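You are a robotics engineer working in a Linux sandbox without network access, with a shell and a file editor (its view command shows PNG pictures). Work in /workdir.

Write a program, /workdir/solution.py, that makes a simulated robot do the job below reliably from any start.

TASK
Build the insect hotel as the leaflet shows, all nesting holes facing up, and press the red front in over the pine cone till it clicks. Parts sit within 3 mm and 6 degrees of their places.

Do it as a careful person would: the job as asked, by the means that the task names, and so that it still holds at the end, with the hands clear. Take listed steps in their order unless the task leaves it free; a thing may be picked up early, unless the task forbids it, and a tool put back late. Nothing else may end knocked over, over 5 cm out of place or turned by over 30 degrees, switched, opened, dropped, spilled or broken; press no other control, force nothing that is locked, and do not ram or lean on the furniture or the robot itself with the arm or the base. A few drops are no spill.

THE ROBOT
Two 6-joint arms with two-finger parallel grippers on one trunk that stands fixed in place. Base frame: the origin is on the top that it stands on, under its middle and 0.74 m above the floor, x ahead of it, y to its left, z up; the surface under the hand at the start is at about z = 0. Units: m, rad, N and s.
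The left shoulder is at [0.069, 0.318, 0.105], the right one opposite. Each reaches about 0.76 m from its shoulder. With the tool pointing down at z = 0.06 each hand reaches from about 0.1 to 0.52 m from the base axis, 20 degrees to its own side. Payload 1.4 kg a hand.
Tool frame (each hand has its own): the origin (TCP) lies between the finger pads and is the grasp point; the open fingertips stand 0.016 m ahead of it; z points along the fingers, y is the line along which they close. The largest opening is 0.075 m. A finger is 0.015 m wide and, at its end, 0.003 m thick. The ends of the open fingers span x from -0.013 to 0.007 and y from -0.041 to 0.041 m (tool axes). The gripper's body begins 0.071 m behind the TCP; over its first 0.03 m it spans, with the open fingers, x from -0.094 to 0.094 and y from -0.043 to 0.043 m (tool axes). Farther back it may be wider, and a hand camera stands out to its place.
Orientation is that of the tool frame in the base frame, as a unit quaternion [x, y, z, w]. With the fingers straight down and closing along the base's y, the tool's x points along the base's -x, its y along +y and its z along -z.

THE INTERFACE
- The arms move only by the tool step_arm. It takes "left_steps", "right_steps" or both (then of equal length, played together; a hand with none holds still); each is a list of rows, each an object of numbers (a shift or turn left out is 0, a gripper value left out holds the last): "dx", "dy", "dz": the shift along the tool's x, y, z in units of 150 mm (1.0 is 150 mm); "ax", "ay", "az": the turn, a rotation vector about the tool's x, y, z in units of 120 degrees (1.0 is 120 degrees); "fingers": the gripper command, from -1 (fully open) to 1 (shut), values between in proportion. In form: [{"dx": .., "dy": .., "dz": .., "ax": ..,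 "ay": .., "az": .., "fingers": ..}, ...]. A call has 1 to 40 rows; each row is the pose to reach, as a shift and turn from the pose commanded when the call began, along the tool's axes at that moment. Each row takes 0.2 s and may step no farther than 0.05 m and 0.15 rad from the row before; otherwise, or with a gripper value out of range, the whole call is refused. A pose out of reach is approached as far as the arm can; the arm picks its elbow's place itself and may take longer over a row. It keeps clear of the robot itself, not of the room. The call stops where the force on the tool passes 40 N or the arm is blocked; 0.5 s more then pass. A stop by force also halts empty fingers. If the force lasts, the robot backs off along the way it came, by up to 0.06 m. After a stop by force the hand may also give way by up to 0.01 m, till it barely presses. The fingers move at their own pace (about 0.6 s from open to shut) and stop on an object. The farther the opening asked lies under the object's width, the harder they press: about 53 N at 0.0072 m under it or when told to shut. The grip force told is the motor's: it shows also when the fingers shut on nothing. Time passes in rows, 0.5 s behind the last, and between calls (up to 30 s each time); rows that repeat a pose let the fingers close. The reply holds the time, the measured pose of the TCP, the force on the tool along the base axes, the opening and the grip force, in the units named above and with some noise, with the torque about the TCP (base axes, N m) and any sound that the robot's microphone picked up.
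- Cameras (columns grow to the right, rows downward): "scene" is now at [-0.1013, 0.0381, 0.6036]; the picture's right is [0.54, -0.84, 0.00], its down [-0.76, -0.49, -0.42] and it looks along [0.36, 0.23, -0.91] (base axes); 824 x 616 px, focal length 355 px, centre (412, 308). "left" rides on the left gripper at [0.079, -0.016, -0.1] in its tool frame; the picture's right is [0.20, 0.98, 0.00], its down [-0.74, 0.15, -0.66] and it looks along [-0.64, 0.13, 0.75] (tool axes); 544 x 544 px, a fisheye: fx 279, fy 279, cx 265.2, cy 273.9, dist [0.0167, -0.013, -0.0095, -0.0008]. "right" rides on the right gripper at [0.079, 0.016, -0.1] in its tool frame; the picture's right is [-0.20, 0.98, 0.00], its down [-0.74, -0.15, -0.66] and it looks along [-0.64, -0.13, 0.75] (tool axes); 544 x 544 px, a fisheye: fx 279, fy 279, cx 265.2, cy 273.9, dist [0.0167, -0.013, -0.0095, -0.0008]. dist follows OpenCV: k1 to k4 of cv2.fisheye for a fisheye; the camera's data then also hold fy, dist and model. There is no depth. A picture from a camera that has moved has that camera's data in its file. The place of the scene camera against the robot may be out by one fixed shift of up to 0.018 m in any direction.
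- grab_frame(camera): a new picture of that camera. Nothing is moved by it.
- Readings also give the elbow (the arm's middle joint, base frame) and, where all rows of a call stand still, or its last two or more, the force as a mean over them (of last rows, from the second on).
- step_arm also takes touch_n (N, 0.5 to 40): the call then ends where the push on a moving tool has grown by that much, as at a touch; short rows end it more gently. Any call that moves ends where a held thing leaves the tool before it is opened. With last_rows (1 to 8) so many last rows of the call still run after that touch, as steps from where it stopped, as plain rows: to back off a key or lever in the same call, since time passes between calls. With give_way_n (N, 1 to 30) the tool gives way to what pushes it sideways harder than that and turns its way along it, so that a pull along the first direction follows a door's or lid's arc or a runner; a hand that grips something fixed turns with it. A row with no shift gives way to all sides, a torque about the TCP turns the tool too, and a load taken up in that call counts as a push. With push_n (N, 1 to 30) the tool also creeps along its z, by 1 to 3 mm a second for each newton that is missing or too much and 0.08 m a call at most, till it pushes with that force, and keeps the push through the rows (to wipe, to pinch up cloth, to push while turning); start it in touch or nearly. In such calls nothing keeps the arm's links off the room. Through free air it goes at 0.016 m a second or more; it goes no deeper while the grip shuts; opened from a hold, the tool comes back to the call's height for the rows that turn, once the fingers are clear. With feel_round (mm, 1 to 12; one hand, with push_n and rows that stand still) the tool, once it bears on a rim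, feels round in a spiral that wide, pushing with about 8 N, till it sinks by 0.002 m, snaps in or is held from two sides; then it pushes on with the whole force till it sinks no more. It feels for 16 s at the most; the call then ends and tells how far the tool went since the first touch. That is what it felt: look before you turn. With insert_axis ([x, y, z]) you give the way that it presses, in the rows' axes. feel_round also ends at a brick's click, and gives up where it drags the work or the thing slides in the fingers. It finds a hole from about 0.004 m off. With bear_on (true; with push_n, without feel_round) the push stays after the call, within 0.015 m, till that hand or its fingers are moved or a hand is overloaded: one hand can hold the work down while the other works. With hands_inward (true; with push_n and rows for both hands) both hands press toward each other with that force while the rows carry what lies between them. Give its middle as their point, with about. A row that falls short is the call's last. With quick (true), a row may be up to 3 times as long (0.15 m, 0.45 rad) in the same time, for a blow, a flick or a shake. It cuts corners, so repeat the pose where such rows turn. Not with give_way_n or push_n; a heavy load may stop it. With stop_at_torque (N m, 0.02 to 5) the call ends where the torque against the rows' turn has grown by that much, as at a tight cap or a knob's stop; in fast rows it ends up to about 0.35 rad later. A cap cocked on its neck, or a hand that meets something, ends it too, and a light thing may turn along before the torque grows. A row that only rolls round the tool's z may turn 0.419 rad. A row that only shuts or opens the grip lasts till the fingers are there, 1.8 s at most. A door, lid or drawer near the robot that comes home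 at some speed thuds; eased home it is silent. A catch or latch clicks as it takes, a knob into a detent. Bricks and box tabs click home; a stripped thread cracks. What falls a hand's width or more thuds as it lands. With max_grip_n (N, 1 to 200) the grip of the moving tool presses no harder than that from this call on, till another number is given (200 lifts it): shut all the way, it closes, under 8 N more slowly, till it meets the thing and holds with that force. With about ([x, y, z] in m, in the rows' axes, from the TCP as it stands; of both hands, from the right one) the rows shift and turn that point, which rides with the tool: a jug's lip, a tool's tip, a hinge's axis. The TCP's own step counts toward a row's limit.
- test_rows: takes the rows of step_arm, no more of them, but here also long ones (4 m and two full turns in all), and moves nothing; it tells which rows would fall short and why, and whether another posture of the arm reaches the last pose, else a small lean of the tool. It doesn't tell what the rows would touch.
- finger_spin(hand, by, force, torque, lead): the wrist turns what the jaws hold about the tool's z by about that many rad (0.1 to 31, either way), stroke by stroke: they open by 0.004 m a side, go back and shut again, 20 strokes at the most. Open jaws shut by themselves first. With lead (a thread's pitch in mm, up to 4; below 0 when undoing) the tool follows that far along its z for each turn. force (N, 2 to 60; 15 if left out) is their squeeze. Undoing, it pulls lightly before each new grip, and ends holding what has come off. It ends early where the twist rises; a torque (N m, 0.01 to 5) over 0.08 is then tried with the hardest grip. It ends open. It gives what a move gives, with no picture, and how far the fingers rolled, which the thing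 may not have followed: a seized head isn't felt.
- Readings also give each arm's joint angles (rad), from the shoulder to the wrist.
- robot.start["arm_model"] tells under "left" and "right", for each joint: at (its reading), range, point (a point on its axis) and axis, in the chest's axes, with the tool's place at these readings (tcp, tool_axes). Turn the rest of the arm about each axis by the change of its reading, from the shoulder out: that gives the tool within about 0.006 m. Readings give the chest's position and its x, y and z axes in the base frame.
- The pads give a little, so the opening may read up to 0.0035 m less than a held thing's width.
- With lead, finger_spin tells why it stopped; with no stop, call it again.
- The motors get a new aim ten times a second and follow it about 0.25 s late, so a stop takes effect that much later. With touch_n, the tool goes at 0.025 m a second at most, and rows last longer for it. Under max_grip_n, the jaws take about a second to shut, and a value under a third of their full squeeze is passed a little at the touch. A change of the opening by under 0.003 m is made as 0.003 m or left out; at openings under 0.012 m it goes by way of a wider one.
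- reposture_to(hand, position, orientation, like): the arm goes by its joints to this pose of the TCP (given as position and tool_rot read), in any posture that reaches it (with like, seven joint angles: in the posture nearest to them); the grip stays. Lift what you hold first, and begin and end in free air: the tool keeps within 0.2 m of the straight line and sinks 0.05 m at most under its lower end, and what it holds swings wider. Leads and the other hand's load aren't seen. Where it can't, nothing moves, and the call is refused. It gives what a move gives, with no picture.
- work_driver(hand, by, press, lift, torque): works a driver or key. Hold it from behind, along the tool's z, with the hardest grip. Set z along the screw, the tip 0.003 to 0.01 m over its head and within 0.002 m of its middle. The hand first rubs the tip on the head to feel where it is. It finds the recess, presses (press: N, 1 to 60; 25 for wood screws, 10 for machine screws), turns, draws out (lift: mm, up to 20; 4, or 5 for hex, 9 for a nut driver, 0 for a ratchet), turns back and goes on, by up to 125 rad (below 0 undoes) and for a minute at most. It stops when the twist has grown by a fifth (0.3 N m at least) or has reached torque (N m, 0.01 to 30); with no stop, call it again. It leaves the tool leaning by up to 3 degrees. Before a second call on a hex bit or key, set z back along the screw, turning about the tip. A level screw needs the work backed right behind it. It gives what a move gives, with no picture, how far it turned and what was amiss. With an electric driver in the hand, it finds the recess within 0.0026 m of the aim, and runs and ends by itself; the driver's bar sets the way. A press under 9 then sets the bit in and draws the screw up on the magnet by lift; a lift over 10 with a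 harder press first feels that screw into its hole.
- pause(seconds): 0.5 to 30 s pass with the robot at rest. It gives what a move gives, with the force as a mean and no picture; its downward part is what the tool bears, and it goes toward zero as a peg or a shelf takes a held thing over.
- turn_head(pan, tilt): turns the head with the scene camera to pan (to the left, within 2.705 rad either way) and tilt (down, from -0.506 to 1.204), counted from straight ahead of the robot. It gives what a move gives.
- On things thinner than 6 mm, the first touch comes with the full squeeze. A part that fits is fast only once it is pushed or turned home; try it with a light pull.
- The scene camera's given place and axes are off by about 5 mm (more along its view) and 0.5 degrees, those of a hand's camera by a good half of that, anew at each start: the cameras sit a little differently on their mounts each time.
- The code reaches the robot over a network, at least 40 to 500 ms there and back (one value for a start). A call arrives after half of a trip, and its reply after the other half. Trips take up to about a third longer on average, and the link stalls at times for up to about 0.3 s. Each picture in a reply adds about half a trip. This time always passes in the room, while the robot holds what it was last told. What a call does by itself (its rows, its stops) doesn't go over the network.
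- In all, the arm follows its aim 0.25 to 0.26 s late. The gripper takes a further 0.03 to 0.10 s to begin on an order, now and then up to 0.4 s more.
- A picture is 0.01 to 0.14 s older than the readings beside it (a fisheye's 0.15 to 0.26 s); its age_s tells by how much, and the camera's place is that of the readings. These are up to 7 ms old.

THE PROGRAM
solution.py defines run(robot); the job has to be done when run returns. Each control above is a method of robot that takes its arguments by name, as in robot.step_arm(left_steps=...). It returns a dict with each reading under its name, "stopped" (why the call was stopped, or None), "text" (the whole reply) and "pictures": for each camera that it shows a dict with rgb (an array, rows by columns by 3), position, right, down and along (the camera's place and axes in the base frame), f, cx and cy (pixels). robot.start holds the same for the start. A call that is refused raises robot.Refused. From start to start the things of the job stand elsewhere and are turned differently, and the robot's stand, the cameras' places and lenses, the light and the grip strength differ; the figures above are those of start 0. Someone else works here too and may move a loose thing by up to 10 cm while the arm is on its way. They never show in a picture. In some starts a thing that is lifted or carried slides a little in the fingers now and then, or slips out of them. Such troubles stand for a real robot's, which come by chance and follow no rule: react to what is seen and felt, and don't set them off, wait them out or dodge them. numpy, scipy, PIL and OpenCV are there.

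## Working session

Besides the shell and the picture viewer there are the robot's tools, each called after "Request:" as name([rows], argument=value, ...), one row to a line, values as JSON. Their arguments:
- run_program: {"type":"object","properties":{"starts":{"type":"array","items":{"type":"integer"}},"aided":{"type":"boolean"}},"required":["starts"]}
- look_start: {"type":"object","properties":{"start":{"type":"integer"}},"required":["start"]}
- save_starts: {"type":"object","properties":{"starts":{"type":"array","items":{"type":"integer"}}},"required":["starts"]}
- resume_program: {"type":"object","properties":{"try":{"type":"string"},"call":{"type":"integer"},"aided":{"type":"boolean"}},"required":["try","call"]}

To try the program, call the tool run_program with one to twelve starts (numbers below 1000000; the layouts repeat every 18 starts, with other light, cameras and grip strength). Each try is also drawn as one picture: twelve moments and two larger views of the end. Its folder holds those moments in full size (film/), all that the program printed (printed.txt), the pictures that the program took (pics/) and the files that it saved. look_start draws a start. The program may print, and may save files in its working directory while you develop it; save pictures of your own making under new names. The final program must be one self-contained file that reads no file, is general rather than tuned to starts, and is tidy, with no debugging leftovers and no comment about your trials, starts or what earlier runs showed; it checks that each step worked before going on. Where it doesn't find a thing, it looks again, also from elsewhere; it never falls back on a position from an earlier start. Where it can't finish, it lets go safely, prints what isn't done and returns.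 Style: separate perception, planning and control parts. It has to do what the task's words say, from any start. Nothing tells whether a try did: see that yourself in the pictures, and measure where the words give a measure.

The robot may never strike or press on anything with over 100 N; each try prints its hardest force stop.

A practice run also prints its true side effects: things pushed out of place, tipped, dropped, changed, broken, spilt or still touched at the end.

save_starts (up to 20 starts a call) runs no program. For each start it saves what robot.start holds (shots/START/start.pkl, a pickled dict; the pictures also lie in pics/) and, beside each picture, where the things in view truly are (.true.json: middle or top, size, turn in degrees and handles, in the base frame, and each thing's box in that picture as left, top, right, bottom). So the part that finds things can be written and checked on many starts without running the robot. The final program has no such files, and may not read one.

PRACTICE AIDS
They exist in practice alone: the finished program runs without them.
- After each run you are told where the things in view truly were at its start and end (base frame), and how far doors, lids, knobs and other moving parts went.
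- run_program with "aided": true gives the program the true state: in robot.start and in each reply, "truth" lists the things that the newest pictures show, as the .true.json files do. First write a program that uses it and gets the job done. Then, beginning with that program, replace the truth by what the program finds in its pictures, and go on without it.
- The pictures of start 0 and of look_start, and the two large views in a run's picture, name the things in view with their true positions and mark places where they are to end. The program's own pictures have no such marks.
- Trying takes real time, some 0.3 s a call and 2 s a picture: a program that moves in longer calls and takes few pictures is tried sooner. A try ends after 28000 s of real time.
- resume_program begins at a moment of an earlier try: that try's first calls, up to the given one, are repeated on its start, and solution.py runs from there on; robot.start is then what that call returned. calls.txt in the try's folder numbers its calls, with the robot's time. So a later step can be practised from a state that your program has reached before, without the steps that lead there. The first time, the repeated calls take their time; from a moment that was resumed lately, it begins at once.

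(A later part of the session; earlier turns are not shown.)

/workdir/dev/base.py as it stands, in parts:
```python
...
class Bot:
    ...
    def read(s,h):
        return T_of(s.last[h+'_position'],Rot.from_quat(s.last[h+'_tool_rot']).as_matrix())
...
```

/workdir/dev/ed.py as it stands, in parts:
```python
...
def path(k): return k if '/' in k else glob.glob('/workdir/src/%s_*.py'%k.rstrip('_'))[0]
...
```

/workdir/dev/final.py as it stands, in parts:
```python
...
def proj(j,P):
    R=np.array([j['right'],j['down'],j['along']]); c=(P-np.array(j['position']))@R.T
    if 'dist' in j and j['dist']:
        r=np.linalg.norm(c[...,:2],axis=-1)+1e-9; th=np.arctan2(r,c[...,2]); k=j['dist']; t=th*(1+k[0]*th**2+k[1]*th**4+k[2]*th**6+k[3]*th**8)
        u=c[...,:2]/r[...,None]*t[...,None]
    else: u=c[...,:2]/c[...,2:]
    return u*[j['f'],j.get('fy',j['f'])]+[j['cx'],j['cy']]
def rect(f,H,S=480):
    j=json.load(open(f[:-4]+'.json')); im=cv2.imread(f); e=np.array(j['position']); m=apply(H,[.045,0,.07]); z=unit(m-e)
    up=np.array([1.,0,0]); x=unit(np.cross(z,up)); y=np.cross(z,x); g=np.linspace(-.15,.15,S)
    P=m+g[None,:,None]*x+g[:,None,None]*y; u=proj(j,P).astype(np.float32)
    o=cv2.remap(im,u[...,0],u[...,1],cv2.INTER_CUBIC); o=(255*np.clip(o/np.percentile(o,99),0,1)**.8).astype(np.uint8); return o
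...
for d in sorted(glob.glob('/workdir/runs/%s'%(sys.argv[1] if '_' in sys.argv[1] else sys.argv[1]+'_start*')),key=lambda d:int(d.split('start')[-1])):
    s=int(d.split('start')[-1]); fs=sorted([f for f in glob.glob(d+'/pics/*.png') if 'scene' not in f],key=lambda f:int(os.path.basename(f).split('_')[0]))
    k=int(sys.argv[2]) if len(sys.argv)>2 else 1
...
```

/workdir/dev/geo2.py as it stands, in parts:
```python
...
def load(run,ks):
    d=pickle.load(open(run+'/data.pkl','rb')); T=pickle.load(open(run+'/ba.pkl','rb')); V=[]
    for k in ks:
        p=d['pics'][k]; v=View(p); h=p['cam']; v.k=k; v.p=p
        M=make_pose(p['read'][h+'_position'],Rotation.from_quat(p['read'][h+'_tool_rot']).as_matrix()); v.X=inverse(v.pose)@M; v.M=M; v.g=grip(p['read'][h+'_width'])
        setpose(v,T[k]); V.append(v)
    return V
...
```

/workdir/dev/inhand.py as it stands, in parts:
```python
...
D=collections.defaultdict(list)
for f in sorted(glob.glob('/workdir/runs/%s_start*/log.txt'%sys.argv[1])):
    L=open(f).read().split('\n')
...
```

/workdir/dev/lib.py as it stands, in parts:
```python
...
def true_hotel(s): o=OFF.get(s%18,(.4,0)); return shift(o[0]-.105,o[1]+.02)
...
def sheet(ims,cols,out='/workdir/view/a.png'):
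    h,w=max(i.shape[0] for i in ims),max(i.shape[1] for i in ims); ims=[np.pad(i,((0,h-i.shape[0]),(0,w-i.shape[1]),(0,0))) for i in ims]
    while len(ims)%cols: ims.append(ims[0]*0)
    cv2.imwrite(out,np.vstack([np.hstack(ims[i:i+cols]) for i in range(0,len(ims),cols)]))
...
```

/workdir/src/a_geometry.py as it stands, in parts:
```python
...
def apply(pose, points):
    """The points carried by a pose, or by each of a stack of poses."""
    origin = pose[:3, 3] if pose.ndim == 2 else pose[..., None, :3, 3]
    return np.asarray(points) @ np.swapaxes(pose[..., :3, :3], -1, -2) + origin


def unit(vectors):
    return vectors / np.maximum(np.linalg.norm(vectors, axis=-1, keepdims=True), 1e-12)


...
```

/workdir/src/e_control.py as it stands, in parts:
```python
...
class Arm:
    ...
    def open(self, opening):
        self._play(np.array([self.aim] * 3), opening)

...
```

View /workdir/view/a.png

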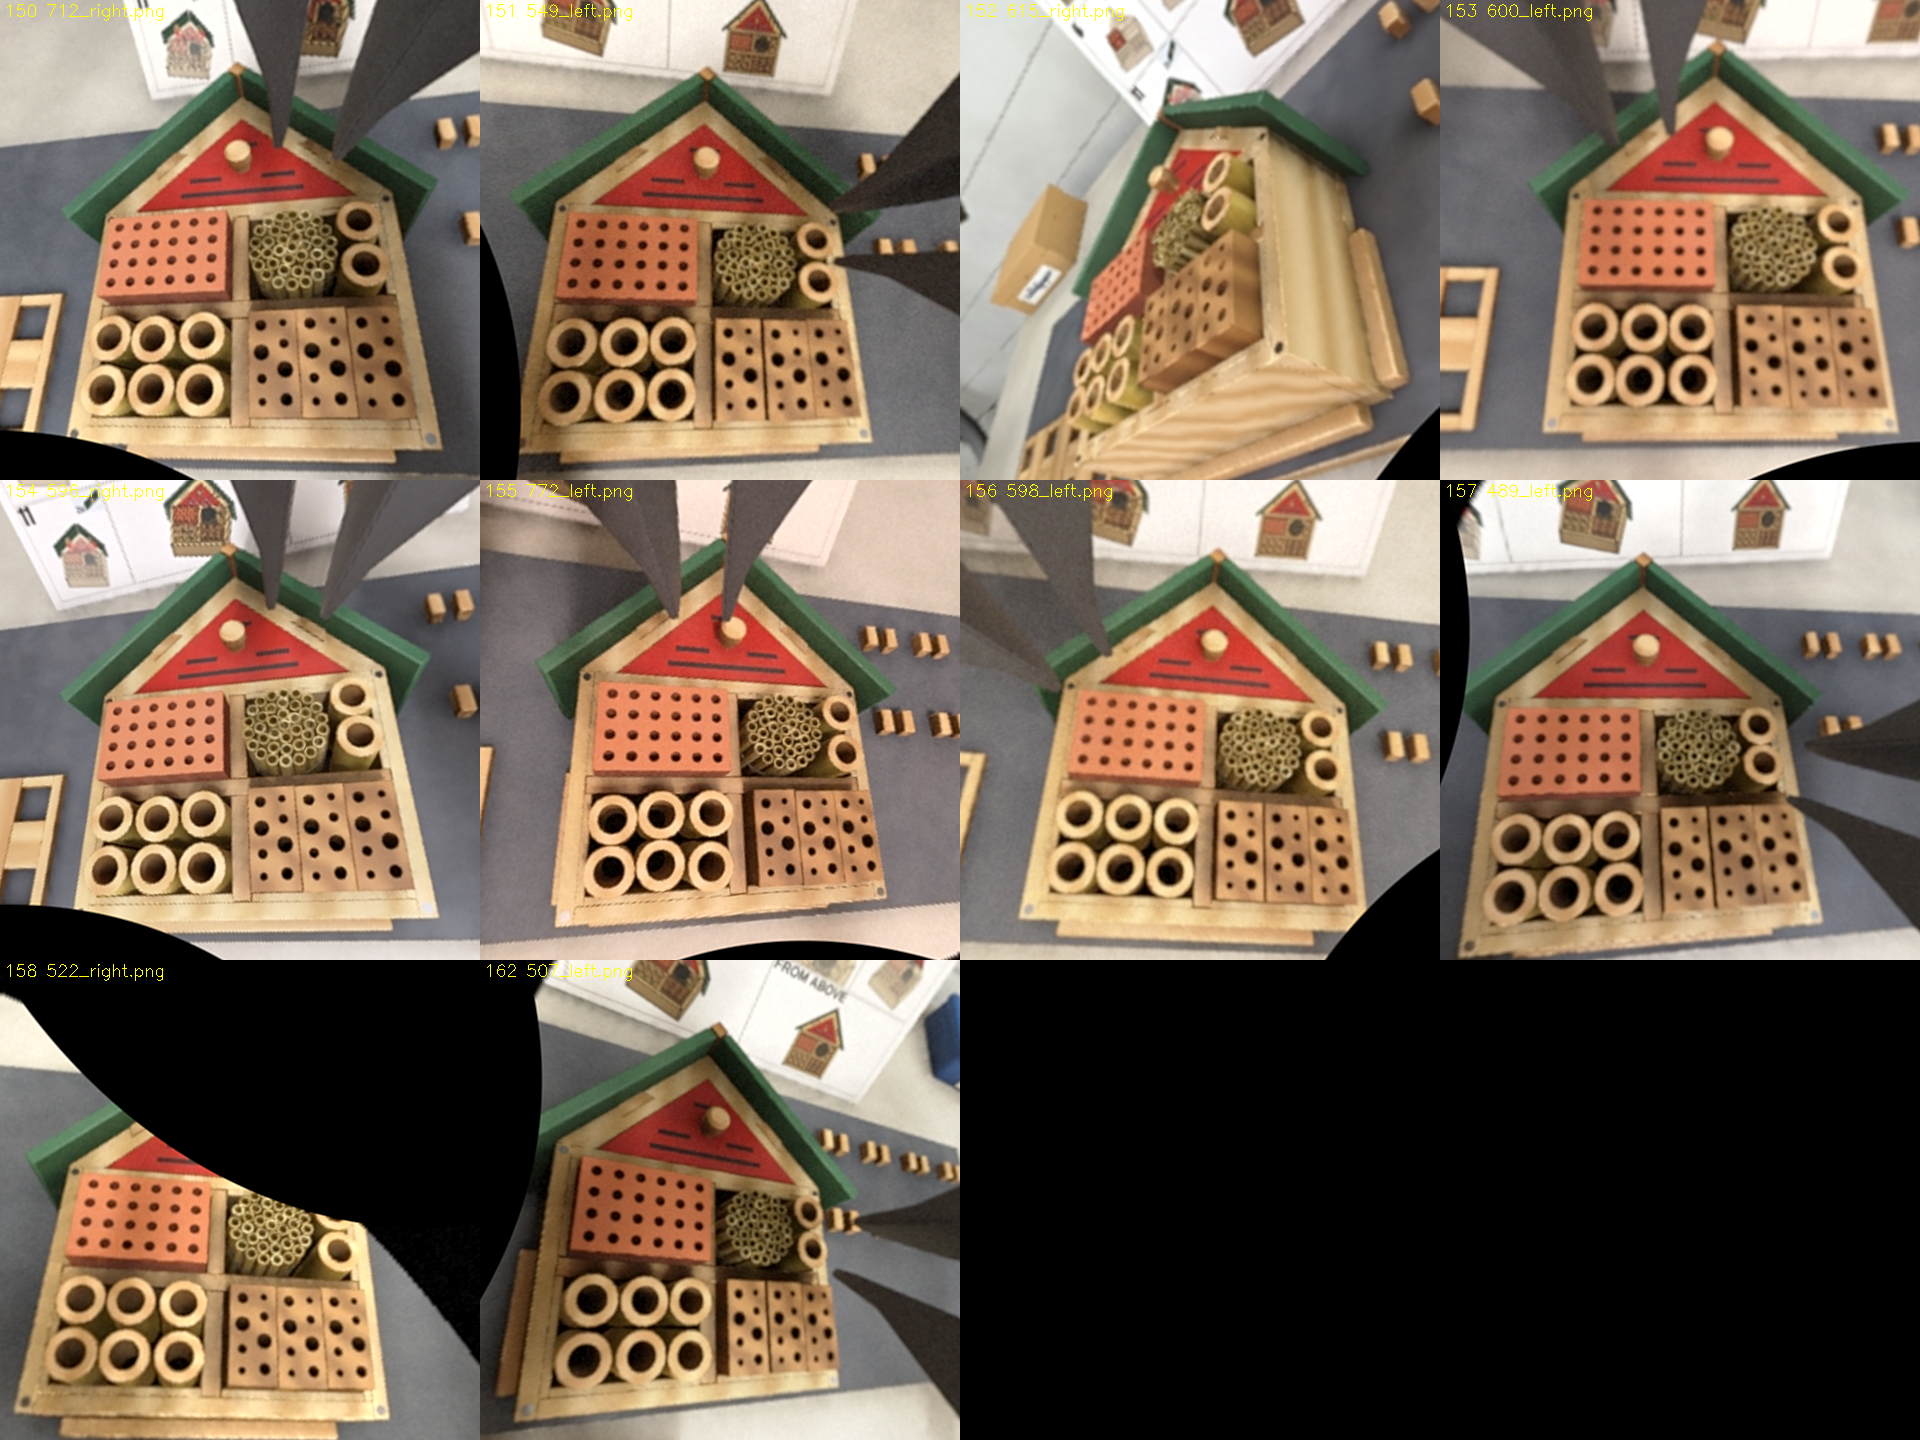

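View /workdir/runs/042_start152/film.png

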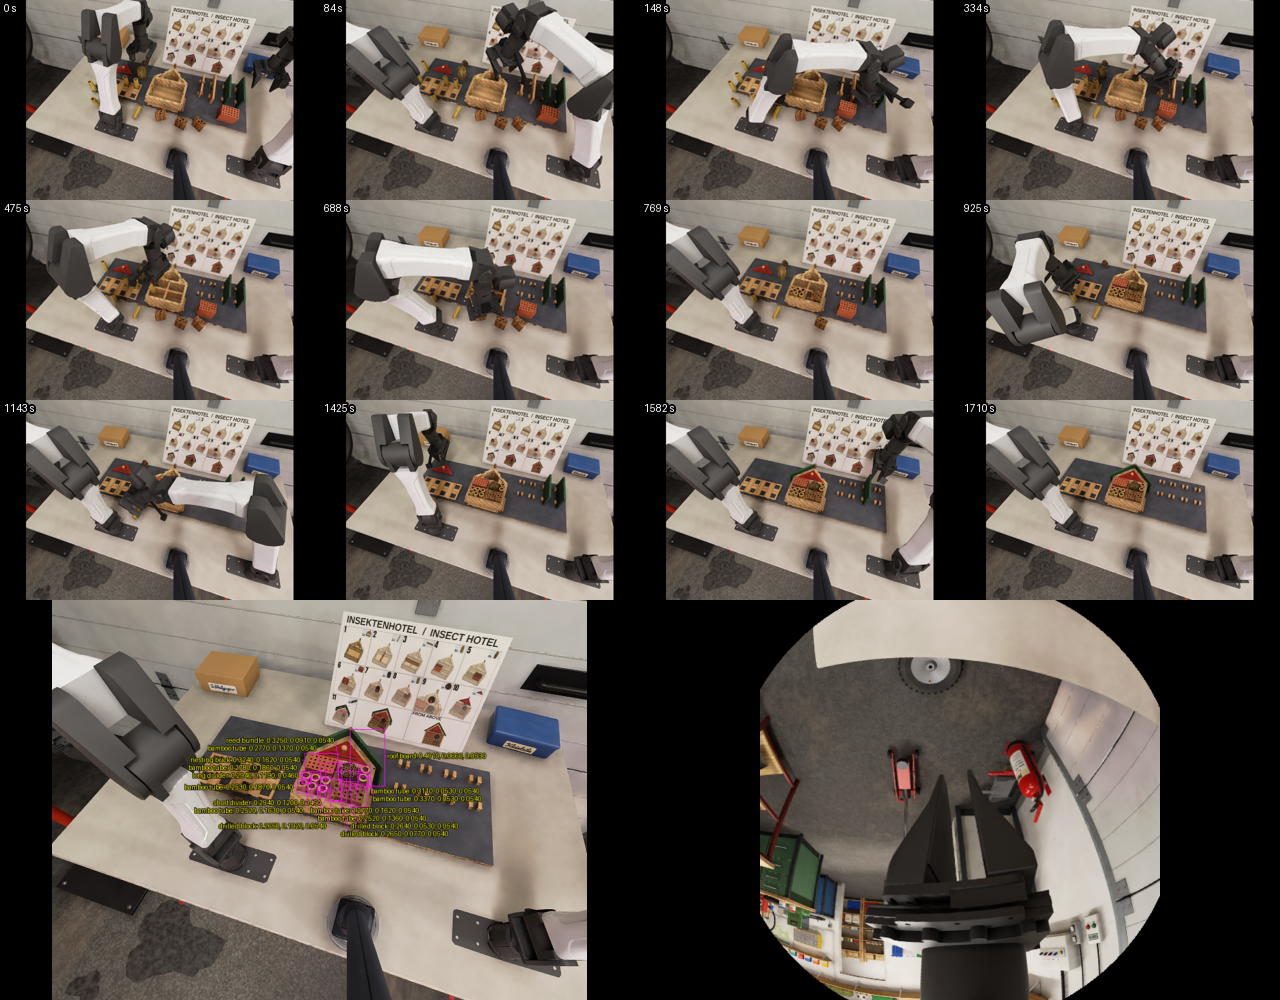

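```bash
cd /workdir; cat runs/042_start152/printed.txt; ls runs/042_start152/pics | grep png | sort -n | tail -14; tail -25 runs/042_start152/calls.txt | cut -c1-200; cat > /tmp/f152.py <<'EOF'
import sys
sys.argv=['x','042_start152']
src=open('/workdir/dev/final.py').read().split('ims=[]')[0]
exec(src)
d='/workdir/runs/042_start152'
fs=sorted([f for f in glob.glob(d+'/pics/*.png') if 'scene' not in f],key=lambda f:int(os.path.basename(f).split('_')[0]))
ims=[]
for f in fs[-8:]:
    o=rect(f,true_hotel(152)); cv2.putText(o,os.path.basename(f),(4,16),0,.55,(0,255,255),1); ims.append(o)
sheet(ims,4)
EOF
python /tmp/f152.py
```

```text
Not sure that it sits in its place: a bamboo tube.
564_left.png
570_left.png
573_right.png
574_scene.png
579_right.png
581_right.png
588_right.png
589_scene.png
596_right.png
600_right.png
607_right.png
610_left.png
612_left.png
615_right.png
545 1623.8 s step_arm
546 1626.0 s step_arm
547 1628.8 s step_arm
548 1630.8 s step_arm
549 1631.0 s grab_frame
550 1640.0 s step_arm
551 1643.2 s step_arm
552 1644.8 s step_arm
553 1645.0 s grab_frame
554 1647.2 s step_arm
555 1648.4 s step_arm
556 1655.6 s step_arm
557 1658.6 s step_arm
558 1660.1 s step_arm
559 1663.3 s step_arm
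560 1663.6 s grab_frame
561 1672.8 s step_arm
562 1677.3 s step_arm
563 1677.5 s grab_frame
564 1684.8 s step_arm
565 1685.0 s grab_frame
566 1692.1 s step_arm
567 1699.3 s step_arm
568 1699.5 s grab_frame
569 1710.1 s step_arm
```

```bash
cd /workdir; grep -n "Not sure" -B60 -A25 src/f2_builder.py | sed -n 1,200p
```

```text
340-        for _ in range(3):
341-            if not has_reached(end, or_under=falls_from) and is_over_its_place(9 * MM):
342-                self.jiggle(arm, end)
343-        return has_reached(end, or_under=falls_from) and is_over_its_place(5.5 * MM)
344-
345-    def stand_cone(self, leg, seat, hotel):
346-        """Stands the cone on the floor, since no wall would guide its fall. Tells whether it got there.
347-
348-        Its ragged outline doesn't show just where the fingers have it, so it is first touched against the gable's base.
349-        Down in the gable the fingers have one place only: a cone that is held too far from that is gripped anew.
350-        """
351-        arm, holding = leg.arm, leg.symmetry @ inverse(leg.arm.grip)
352-        arm.glide(hotel @ np.array([*seat.way, seat.step(-15, 0, -28)]) @ holding)
353-        self.check_hold(arm)
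354-        touch = (inverse(hotel) @ arm.tool @ arm.grip)[0, 3]
355-        offset = shift(x=np.clip(touch - GABLE_BASE * MM - CONE_RADIUS, -6 * MM, 6 * MM))
356-        holding = inverse(seat.pose) @ offset @ seat.pose @ holding
357-        arm.grip = inverse(holding) @ leg.symmetry
358-        log("GAUGE", offset[0, 3] * 1e3, "pinch", (seat.pose @ holding @ PINCH)[:3, 3] * 1e3, arm.reply[arm.hand + "_wrist_force"])  # dev
359-        if abs((seat.pose @ holding @ PINCH)[0, 3] - ROOM_FOR_FINGERS) > (1.6 + 0.25 * self.regrips) * MM:
360-            arm.glide(hotel @ np.array([*seat.way[::-1], seat.above]) @ holding, 6 * MM)
361-            self.grip_anew(leg)
362-            return False
363-        way = hotel @ np.array([seat.step(0, 0, height) for height in (-28, -42, -53.5)]) @ holding
364-        arm.glide(way[:2])
365-        arm.settle(way[1], PINCH[:3, 3], 0.8 * MM)
366-        arm.glide(way[2:], 2 * MM)
367-        log("  stood", difference(arm.tool, way[2]) * 1e3, apply(inverse(hotel) @ arm.tool, PINCH[:3, 3]) * 1e3, arm.reply[arm.hand + "_wrist_force"])  # dev
368-        self.check_hold(arm)
369-        return gap(arm.tool, way[2])[0] < 9 * MM
370-
371-    def jiggle(self, arm, end):
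372-        """Frees a load that has stuck on its way down: circles with a light push, then goes on."""
373-        height = arm.tool[2, 3] - end[2, 3]
374-        circle = [nudged(end, [7 * MM * np.cos(a), 7 * MM * np.sin(a), height - a * MM / 2, 0, 0, 0])
375-                  for a in range(13)]
376-        arm.glide(circle + [end], 4 * MM)
377-
378-    def press_home(self, arm):
379-        """Presses the front down, harder each time, until it clicks. Tells whether it did."""
380-        angles, point = arm.angles, arm.grip[:3, 3]
381-        for force in (15, 24, 33, 40):
382-            if arm.has_heard_a_click():
383-                break
384-            arm.bear_down(angles, point, [(0, 0, -force)])
385-            log("  press", force, difference(arm.kinematics.tool(arm.angles), arm.kinematics.tool(angles)) * 1e3, arm.reply[arm.hand + "_wrist_force"])  # dev
386-        arm.bear_down(arm.angles, point, [(0, 0, 0)])
387-        return arm.has_heard_a_click()
388-
389-
390-def run(robot):
391-    shop = Workshop(robot)
392-    try:
393-        views = shop.get_ready()
394-        lookout = Lookout(shop)
395-        chosen_seats(shop)  # dev
396-        lookout.survey(views)
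397-        Builder(shop, lookout).build()
398-        for thing in lookout.misplaced_parts():
399-            log("MISPLACED", thing.kind.name)  # dev
400:            print(f"Not sure that it sits in its place: a {thing.kind.name}.")
401-    except (Mishap, robot.Refused) as trouble:
402-        log("GIVEN UP", trouble)  # dev
403-        seats = shop.scene.empty_seats() if shop.scene else SEATS
404-        print(f"Stopped: {trouble}. Not put in: {', '.join(seat.kind.name for seat in seats) or 'nothing'}.")
405-    shop.stand_back()
```

View /workdir/view/a.png

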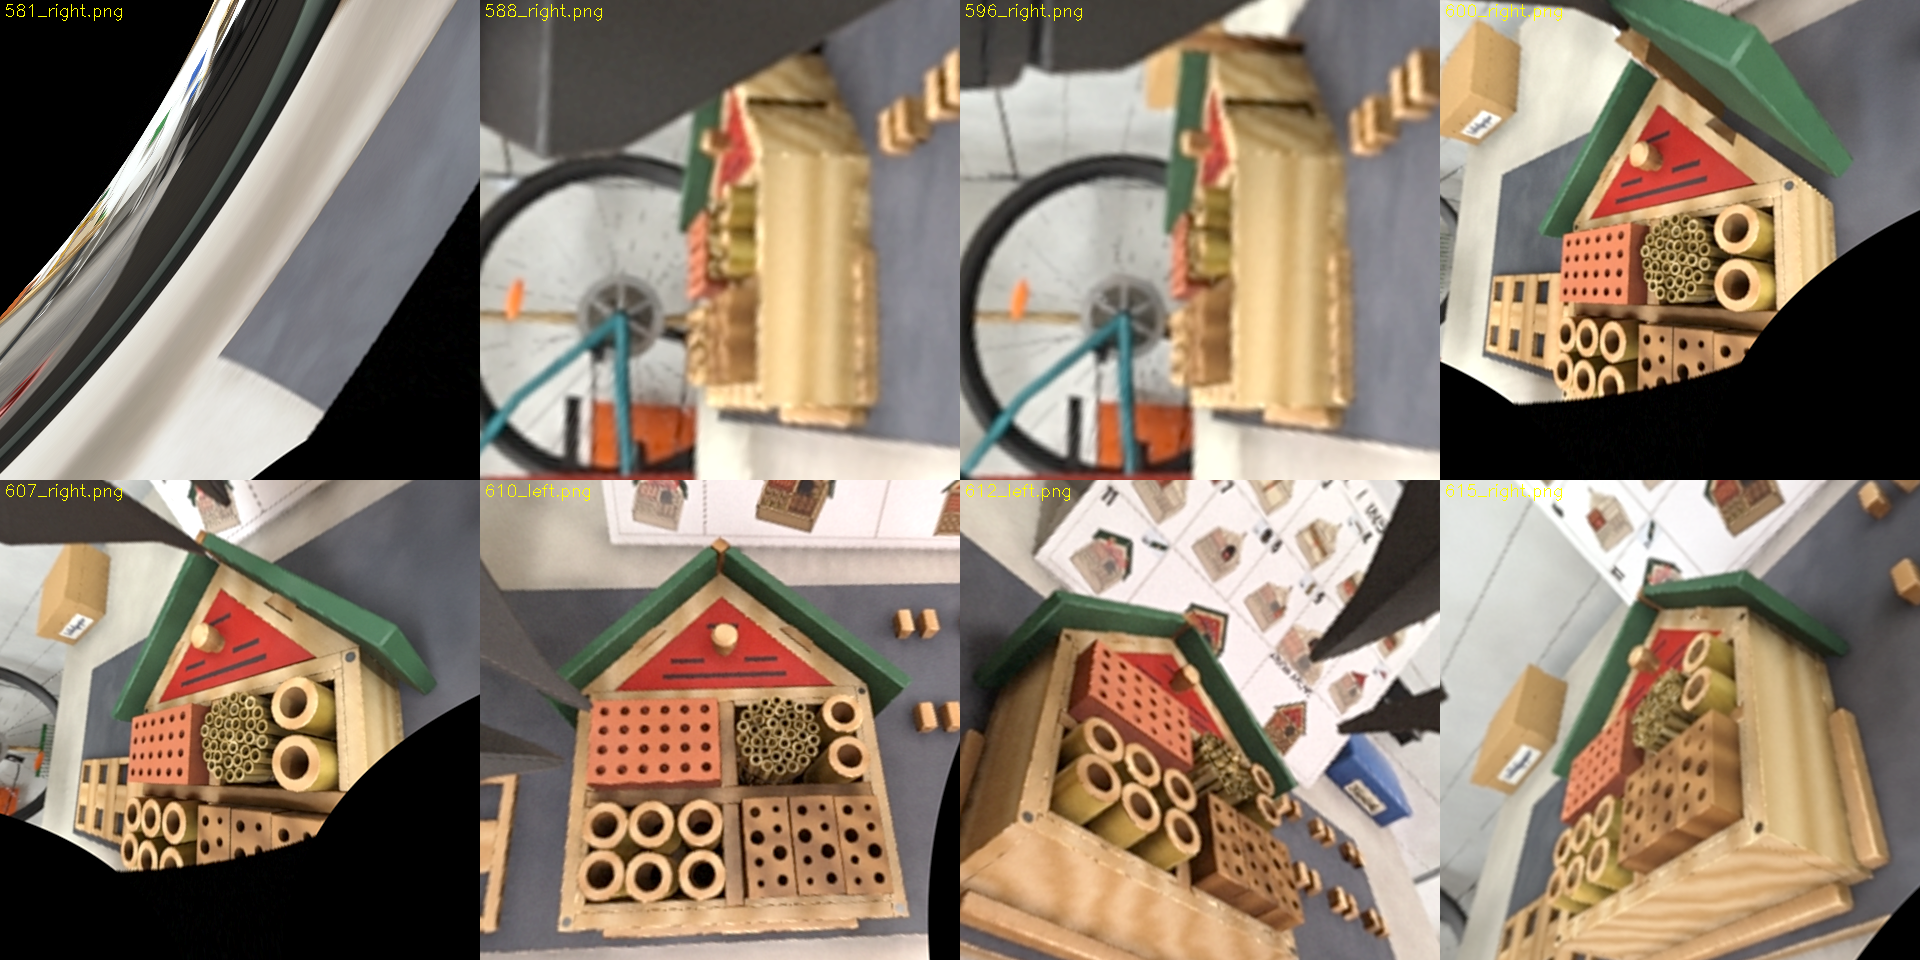

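```bash
cd /workdir; grep -n "def misplaced_parts" -A60 src/*.py | cut -d- -f3- | cut -c1-170
```

```text
src/f1_workshop.py:337:    def misplaced_parts(self):
        """A last look at the hotel: the parts that don't sit well. The hidden ones count as they were last seen."""
        views, misplaced = [], []
        self.look_anew(apply(self.scene.hotel, [0.02, 0, 0.07]), views)
        for thing in [thing for thing in self.scene.things if thing.seat]:
            is_hidden = thing.kind in (CONE, SHORT_DIVIDER, LONG_DIVIDER) or not views
            pose = thing.pose if is_hidden else self.look_into_hotel(thing, views)
            if pose is None or not self.scene.sits_well(thing, pose):
                misplaced.append(thing)
        return misplaced
```

```bash
cd /workdir; head -30 runs/042_start152/calls.txt; cat dev/lib.py | head -80; ls dev
```

```text
1 0.1 s grab_frame
2 0.5 s grab_frame
3 5.8 s step_arm
4 6.7 s reposture_to
5 11.9 s step_arm
6 12.8 s reposture_to
7 13.1 s grab_frame
8 19.4 s step_arm
9 19.7 s grab_frame
10 25.0 s step_arm
11 25.3 s grab_frame
12 30.1 s step_arm
13 30.3 s grab_frame
14 38.8 s step_arm
15 39.0 s grab_frame
16 45.4 s step_arm
17 45.6 s grab_frame
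18 51.6 s step_arm
19 51.8 s grab_frame
20 55.2 s step_arm
21 55.5 s grab_frame
22 61.6 s step_arm
23 61.9 s grab_frame
24 72.2 s step_arm
25 75.9 s step_arm
26 84.3 s step_arm
27 84.6 s grab_frame
28 92.3 s step_arm
29 92.6 s grab_frame
30 98.8 s step_arm
import glob,pickle,sys,time,json,os
os.environ.setdefault('OMP_NUM_THREADS','1'); os.environ.setdefault('OPENBLAS_NUM_THREADS','1')
for _f in sorted(glob.glob('/workdir/src/*.py')): exec(compile(open(_f).read(),_f,'exec'))
np.set_printoptions(precision=2,suppress=True,linewidth=200)
OFF={0:(.35,.25),1:(.4,.2),7:(.4,.2),13:(.4,.2),4:(.4,.1),8:(.4,.1),11:(.4,.1),12:(.4,.1),16:(.4,-.05),10:(.4,-.1),6:(.4,-.2)}
def true_hotel(s): o=OFF.get(s%18,(.4,0)); return shift(o[0]-.105,o[1]+.02)
BYNAME={k.name:k for k in KINDS}
def draw(v,items,sc=1,gam=1):
    im=cv2.resize((255*(v.rgb/255.)**gam).astype(np.uint8),None,fx=sc,fy=sc,interpolation=cv2.INTER_CUBIC)
    for n,it in enumerate(items):
        for u in v.outline(*it)[2]: cv2.circle(im,tuple((((u+.5)*sc-.5)*16).round().astype(int)),8,[(0,255,255),(255,0,255),(0,255,0),(0,0,255)][n%4],-1,cv2.LINE_AA,4)
    return np.ascontiguousarray(im[...,::-1])
def sheet(ims,cols,out='/workdir/view/a.png'):
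    h,w=max(i.shape[0] for i in ims),max(i.shape[1] for i in ims); ims=[np.pad(i,((0,h-i.shape[0]),(0,w-i.shape[1]),(0,0))) for i in ims]
    while len(ims)%cols: ims.append(ims[0]*0)
    cv2.imwrite(out,np.vstack([np.hstack(ims[i:i+cols]) for i in range(0,len(ims),cols)]))
_SH={}
def load_view(f):
    d=pickle.load(open(f,'rb')); v=View.__new__(View); v.__dict__=d; v.rgb=cv2.imdecode(d['rgb'],-1); bl=[]
    for cs,p,g in d['blockers']:
        k=np.vstack(cs).tobytes()
        if k not in _SH: _SH[k]=Shape([Solid(c) for c in cs],spacing=1)
        bl.append((_SH[k],p,g))
    v.blockers=bl; return v
def rundir(s,n=None): return sorted(glob.glob('/workdir/runs/%s_start%d'%('%03d'%n if n else '*',s)))[-1]
def survey_dir(s): return rundir(s,9 if s in(0,5) else 10 if s in(2,3,4,6,7,8,9) else 11)
def run_hotel(d):
    w=[l for l in open(d+'/log.txt') if ' hotel <' in l][0].split('<')[1].split(); return level_pose(float(w[0])*MM,float(w[1])*MM,0,float(w[3][3:])*DEG)
def load_run(d): return run_hotel(d),[load_view(f) for f in sorted(glob.glob(d+'/views/*.pkl'))]
exec(open('/workdir/dev/hooks.py').read().split('def log')[0])
VERB=[os.environ.get('V')]
def log(*a):
    if VERB[0]: print(*map(_fmt,a))
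def all_truth(s,V,H):
    out=[]
    for v in V[::-1]:
        for t in v.truth or []:
            if t['name'] in [*BYNAME,'gable front'] and not any(o['name']==t['name'] and np.linalg.norm(np.subtract(o['centre'],t['centre']))<.01 for o in out): out.append(dict(t))
    for t in out: t['p']=apply(H@inverse(true_hotel(s)),t['centre']); t['kind']=BYNAME.get(t['name'],FRONT)
    return out
def repose(H,V):
    for v in V[17:]:
        f=Fit(TRAY,H,[v],carried(spread(2*MM,.006),v.pose,H),12,[(HOTEL,H)]); log('    marks tray',f.support,f.count)
        if f.support>.4: v.pose=H@inverse(f.pose)@v.pose
class FakeRobot:
    def __init__(s,n): s.start=pickle.load(open('/workdir/shots/%d/start.pkl'%n,'rb'))
    def grab_frame(s,camera): return s.start
def fake_shop(s):
    shop=Workshop(FakeRobot(s)); shop.scene=sc=Scene(true_hotel(s)); M=true_hotel(s)@inverse(run_hotel(survey_dir(s)))
    for n,p in pickle.load(open('/workdir/dev/scene%d.pkl'%s,'rb')):
        p=M@p; k=BYNAME[n]
        if k is BOARD and p[0,0]<0: p=p@turn(2,np.pi)
        if abs(p[2,2])<.5 and sc.off_the_mat(apply(p,[0,0,.03]))<sc.off_the_mat(p[:3,3]): p=p@UPSIDE_DOWN
        sc.things.append(Thing(k,p))
    while sc.missing(TUBE): sc.things.append(Thing(TUBE,make_pose({0:(.3,.649,.046),7:(.245,.57,.046)}[s])))
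    return shop
G.pkl
H17.pkl
ba.py
base.py
bh.py
build.sh
bund.py
cal0.py
cal1.py
cal2.py
cell.py
cone10.py
cone11.py
cone12.py
cone13.py
cone14.py
cone15.py
cone2.py
cone3.py
cone4.py
cone5.py
cone6.py
cone7.py
cone8.py
cone9.py
cones.pkl
det.py
detall.sh
e1.py
e2.py
e3.py
e4.py
ed.py
ends.py
ends2.py
ends3.py
final.py
fing.py
flip.py
front.py
front2.py
geo.py
geo2.py
hooks.py
inhand.py
ins.py
k0.py
keep.py
keep2.py
keep3.py
keep4.py
keep5.py
keep6.py
keep7.py
kin.py
lg.sh
lib.py
ls_truth.py
marks.py
mis.sh
mock.py
near.py
orth.py
plan.py
pp.py
r1.py
refind.py
scene0.pkl
scene1.pkl
scene10.pkl
scene11.pkl
scene12.pkl
scene13.pkl
scene14.pkl
scene15.pkl
scene16.pkl
scene17.pkl
scene2.pkl
scene3.pkl
scene4.pkl
scene5.pkl
scene6.pkl
scene7.pkl
scene8.pkl
scene9.pkl
seated.py
sec.sh
seg.sh
sheet.py
show.py
slips.py
story.py
t.py
t1.py
t10.py
t11.py
t12.py
t13.py
t14.py
t15.py
t2.py
t3.py
t4.py
t5.py
t6.py
t7.py
t8.py
t9.py
topple.py
tr.py
truecam.py
wrap.py
x1.py
x10.py
x11.py
x12.py
x13.py
x2.py
x3.py
x4.py
x5.py
x6.py
x7.py
x8.py
x9.py
```

```bash
cd /workdir; cat > dev/conetop.py <<'EOF'
exec(open('/workdir/dev/final.py').read().split('ims=[]')[0])
# conetop.py RUN : the last steep hand picture of the gable before the front goes on
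ims=[]
for d in sorted(glob.glob('/workdir/runs/%s_start*'%sys.argv[1]),key=lambda d:int(d.split('start')[-1])):
    s=int(d.split('start')[-1]); H=true_hotel(s); fs=sorted([f for f in glob.glob(d+'/pics/*.png') if 'scene' not in f],key=lambda f:int(os.path.basename(f).split('_')[0]))
    g=apply(H,[.085,0,.07]); got=[]
    for f in fs[::-1]:
        j=json.load(open(f[:-4]+'.json')); z=unit(g-np.array(j['position']))
        if -z[2]<.80 or z@np.array(j['along'])<.75: continue
        o=rect(f,H).astype(float); c=o[110:230,130:350]
        red=((c[...,2]>1.9*c[...,1])&(c[...,2]>120)).mean()
        if red<.03: got.append(f)
        if len(got)==2: break
    for f in got:
        o=rect(f,H,760)[60:440,140:620].copy(); cv2.putText(o,'%d %s'%(s,os.path.basename(f)),(4,16),0,.55,(0,255,255),1); ims.append(o)
sheet(ims,4)
EOF
python dev/conetop.py 042
```

```text
(no output)
```

View /workdir/view/a.png

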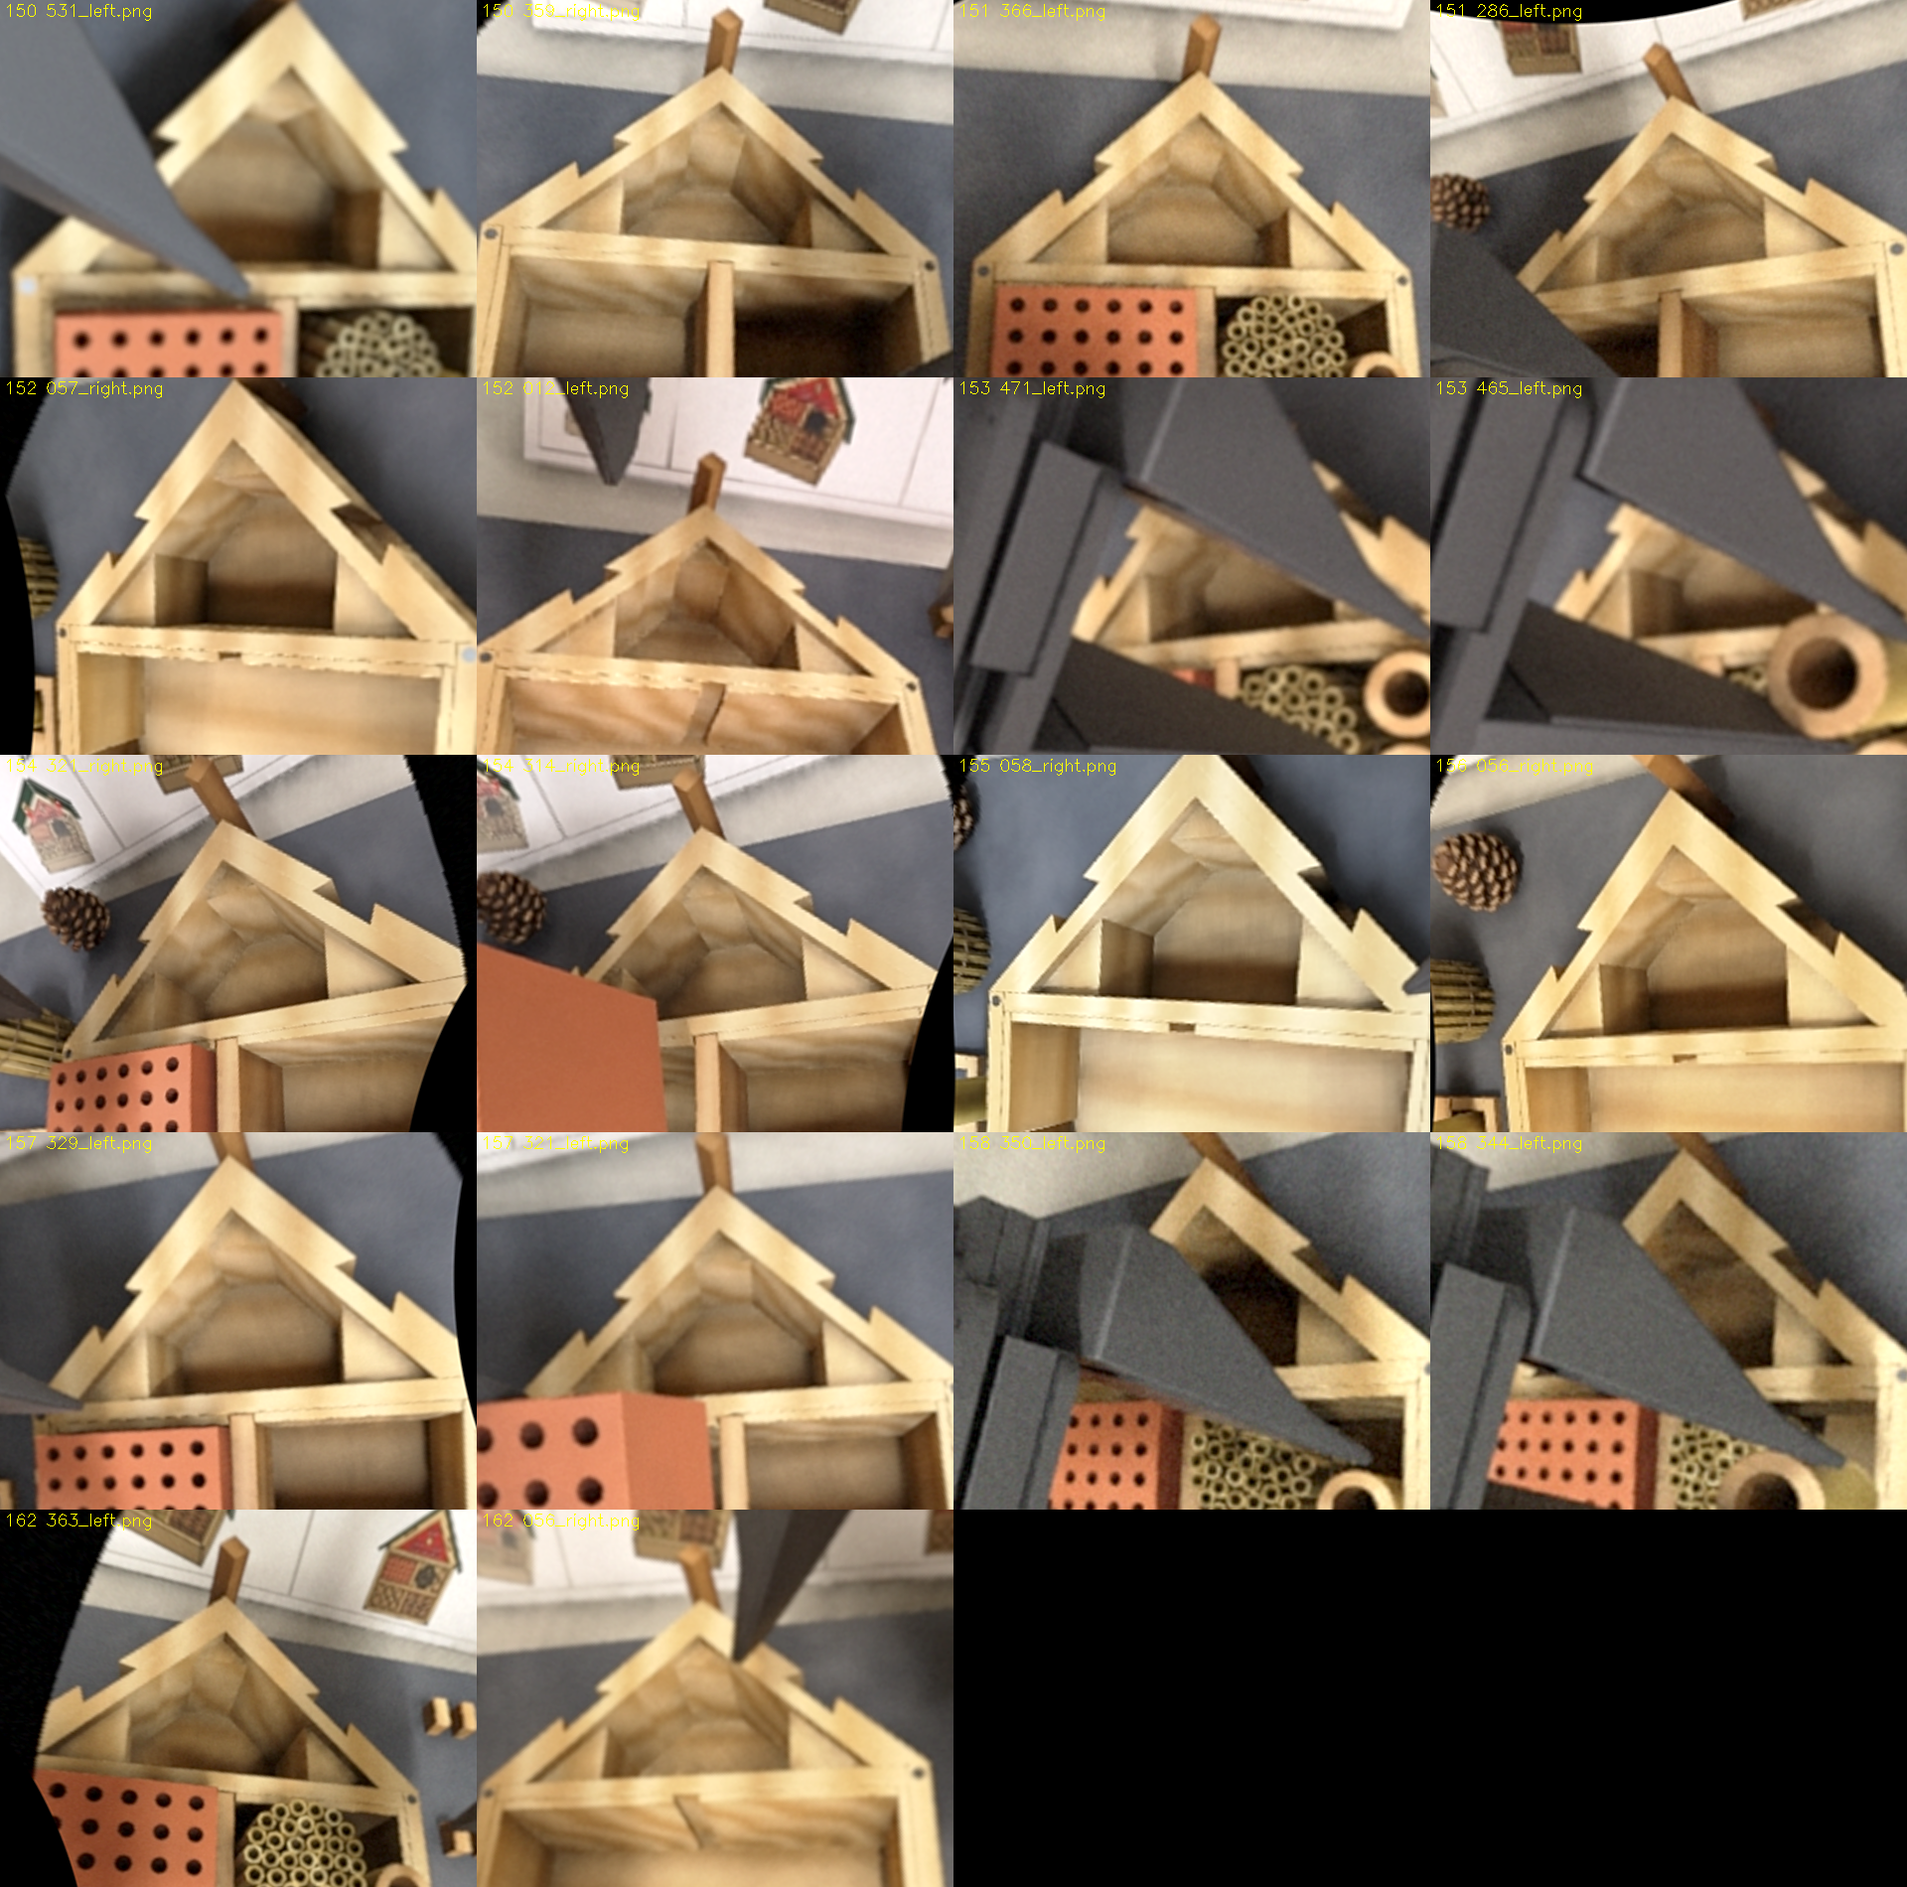

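```bash
cd /workdir; cat > dev/conetop.py <<'EOF'
exec(open('/workdir/dev/final.py').read().split('ims=[]')[0])
# conetop.py RUN : the last steep hand picture of the gable before the front goes on
ims=[]
for d in sorted(glob.glob('/workdir/runs/%s_start*'%sys.argv[1]),key=lambda d:int(d.split('start')[-1])):
    s=int(d.split('start')[-1]); H=true_hotel(s); fs=sorted([f for f in glob.glob(d+'/pics/*.png') if 'scene' not in f],key=lambda f:int(os.path.basename(f).split('_')[0]))
    g=apply(H,[.085,0,.07]); got=[]
    P=apply(H,np.array([[x,y,.065] for x in np.linspace(.07,.09,12) for y in np.linspace(-.02,.02,20)]))
    for f in fs[::-1]:
        j=json.load(open(f[:-4]+'.json')); z=unit(g-np.array(j['position']))
        if -z[2]<.80 or z@np.array(j['along'])<.75: continue
        u=proj(j,P).astype(np.float32); c=cv2.remap(cv2.imread(f),u[None,:,0],u[None,:,1],cv2.INTER_LINEAR)[0].astype(float)
        red=((c[:,2]>2.7*c[:,1])&(c[:,2]>100)).mean()
        if red<.1: got.append(f)
        if len(got)==int(sys.argv[2]): break
    for f in got:
        o=rect(f,H,760)[60:440,140:620].copy(); cv2.putText(o,'%d %s'%(s,os.path.basename(f)),(4,16),0,.55,(0,255,255),1); ims.append(o)
sheet(ims,4)
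EOF
python dev/conetop.py 042 1
```

```text
(no output)
```

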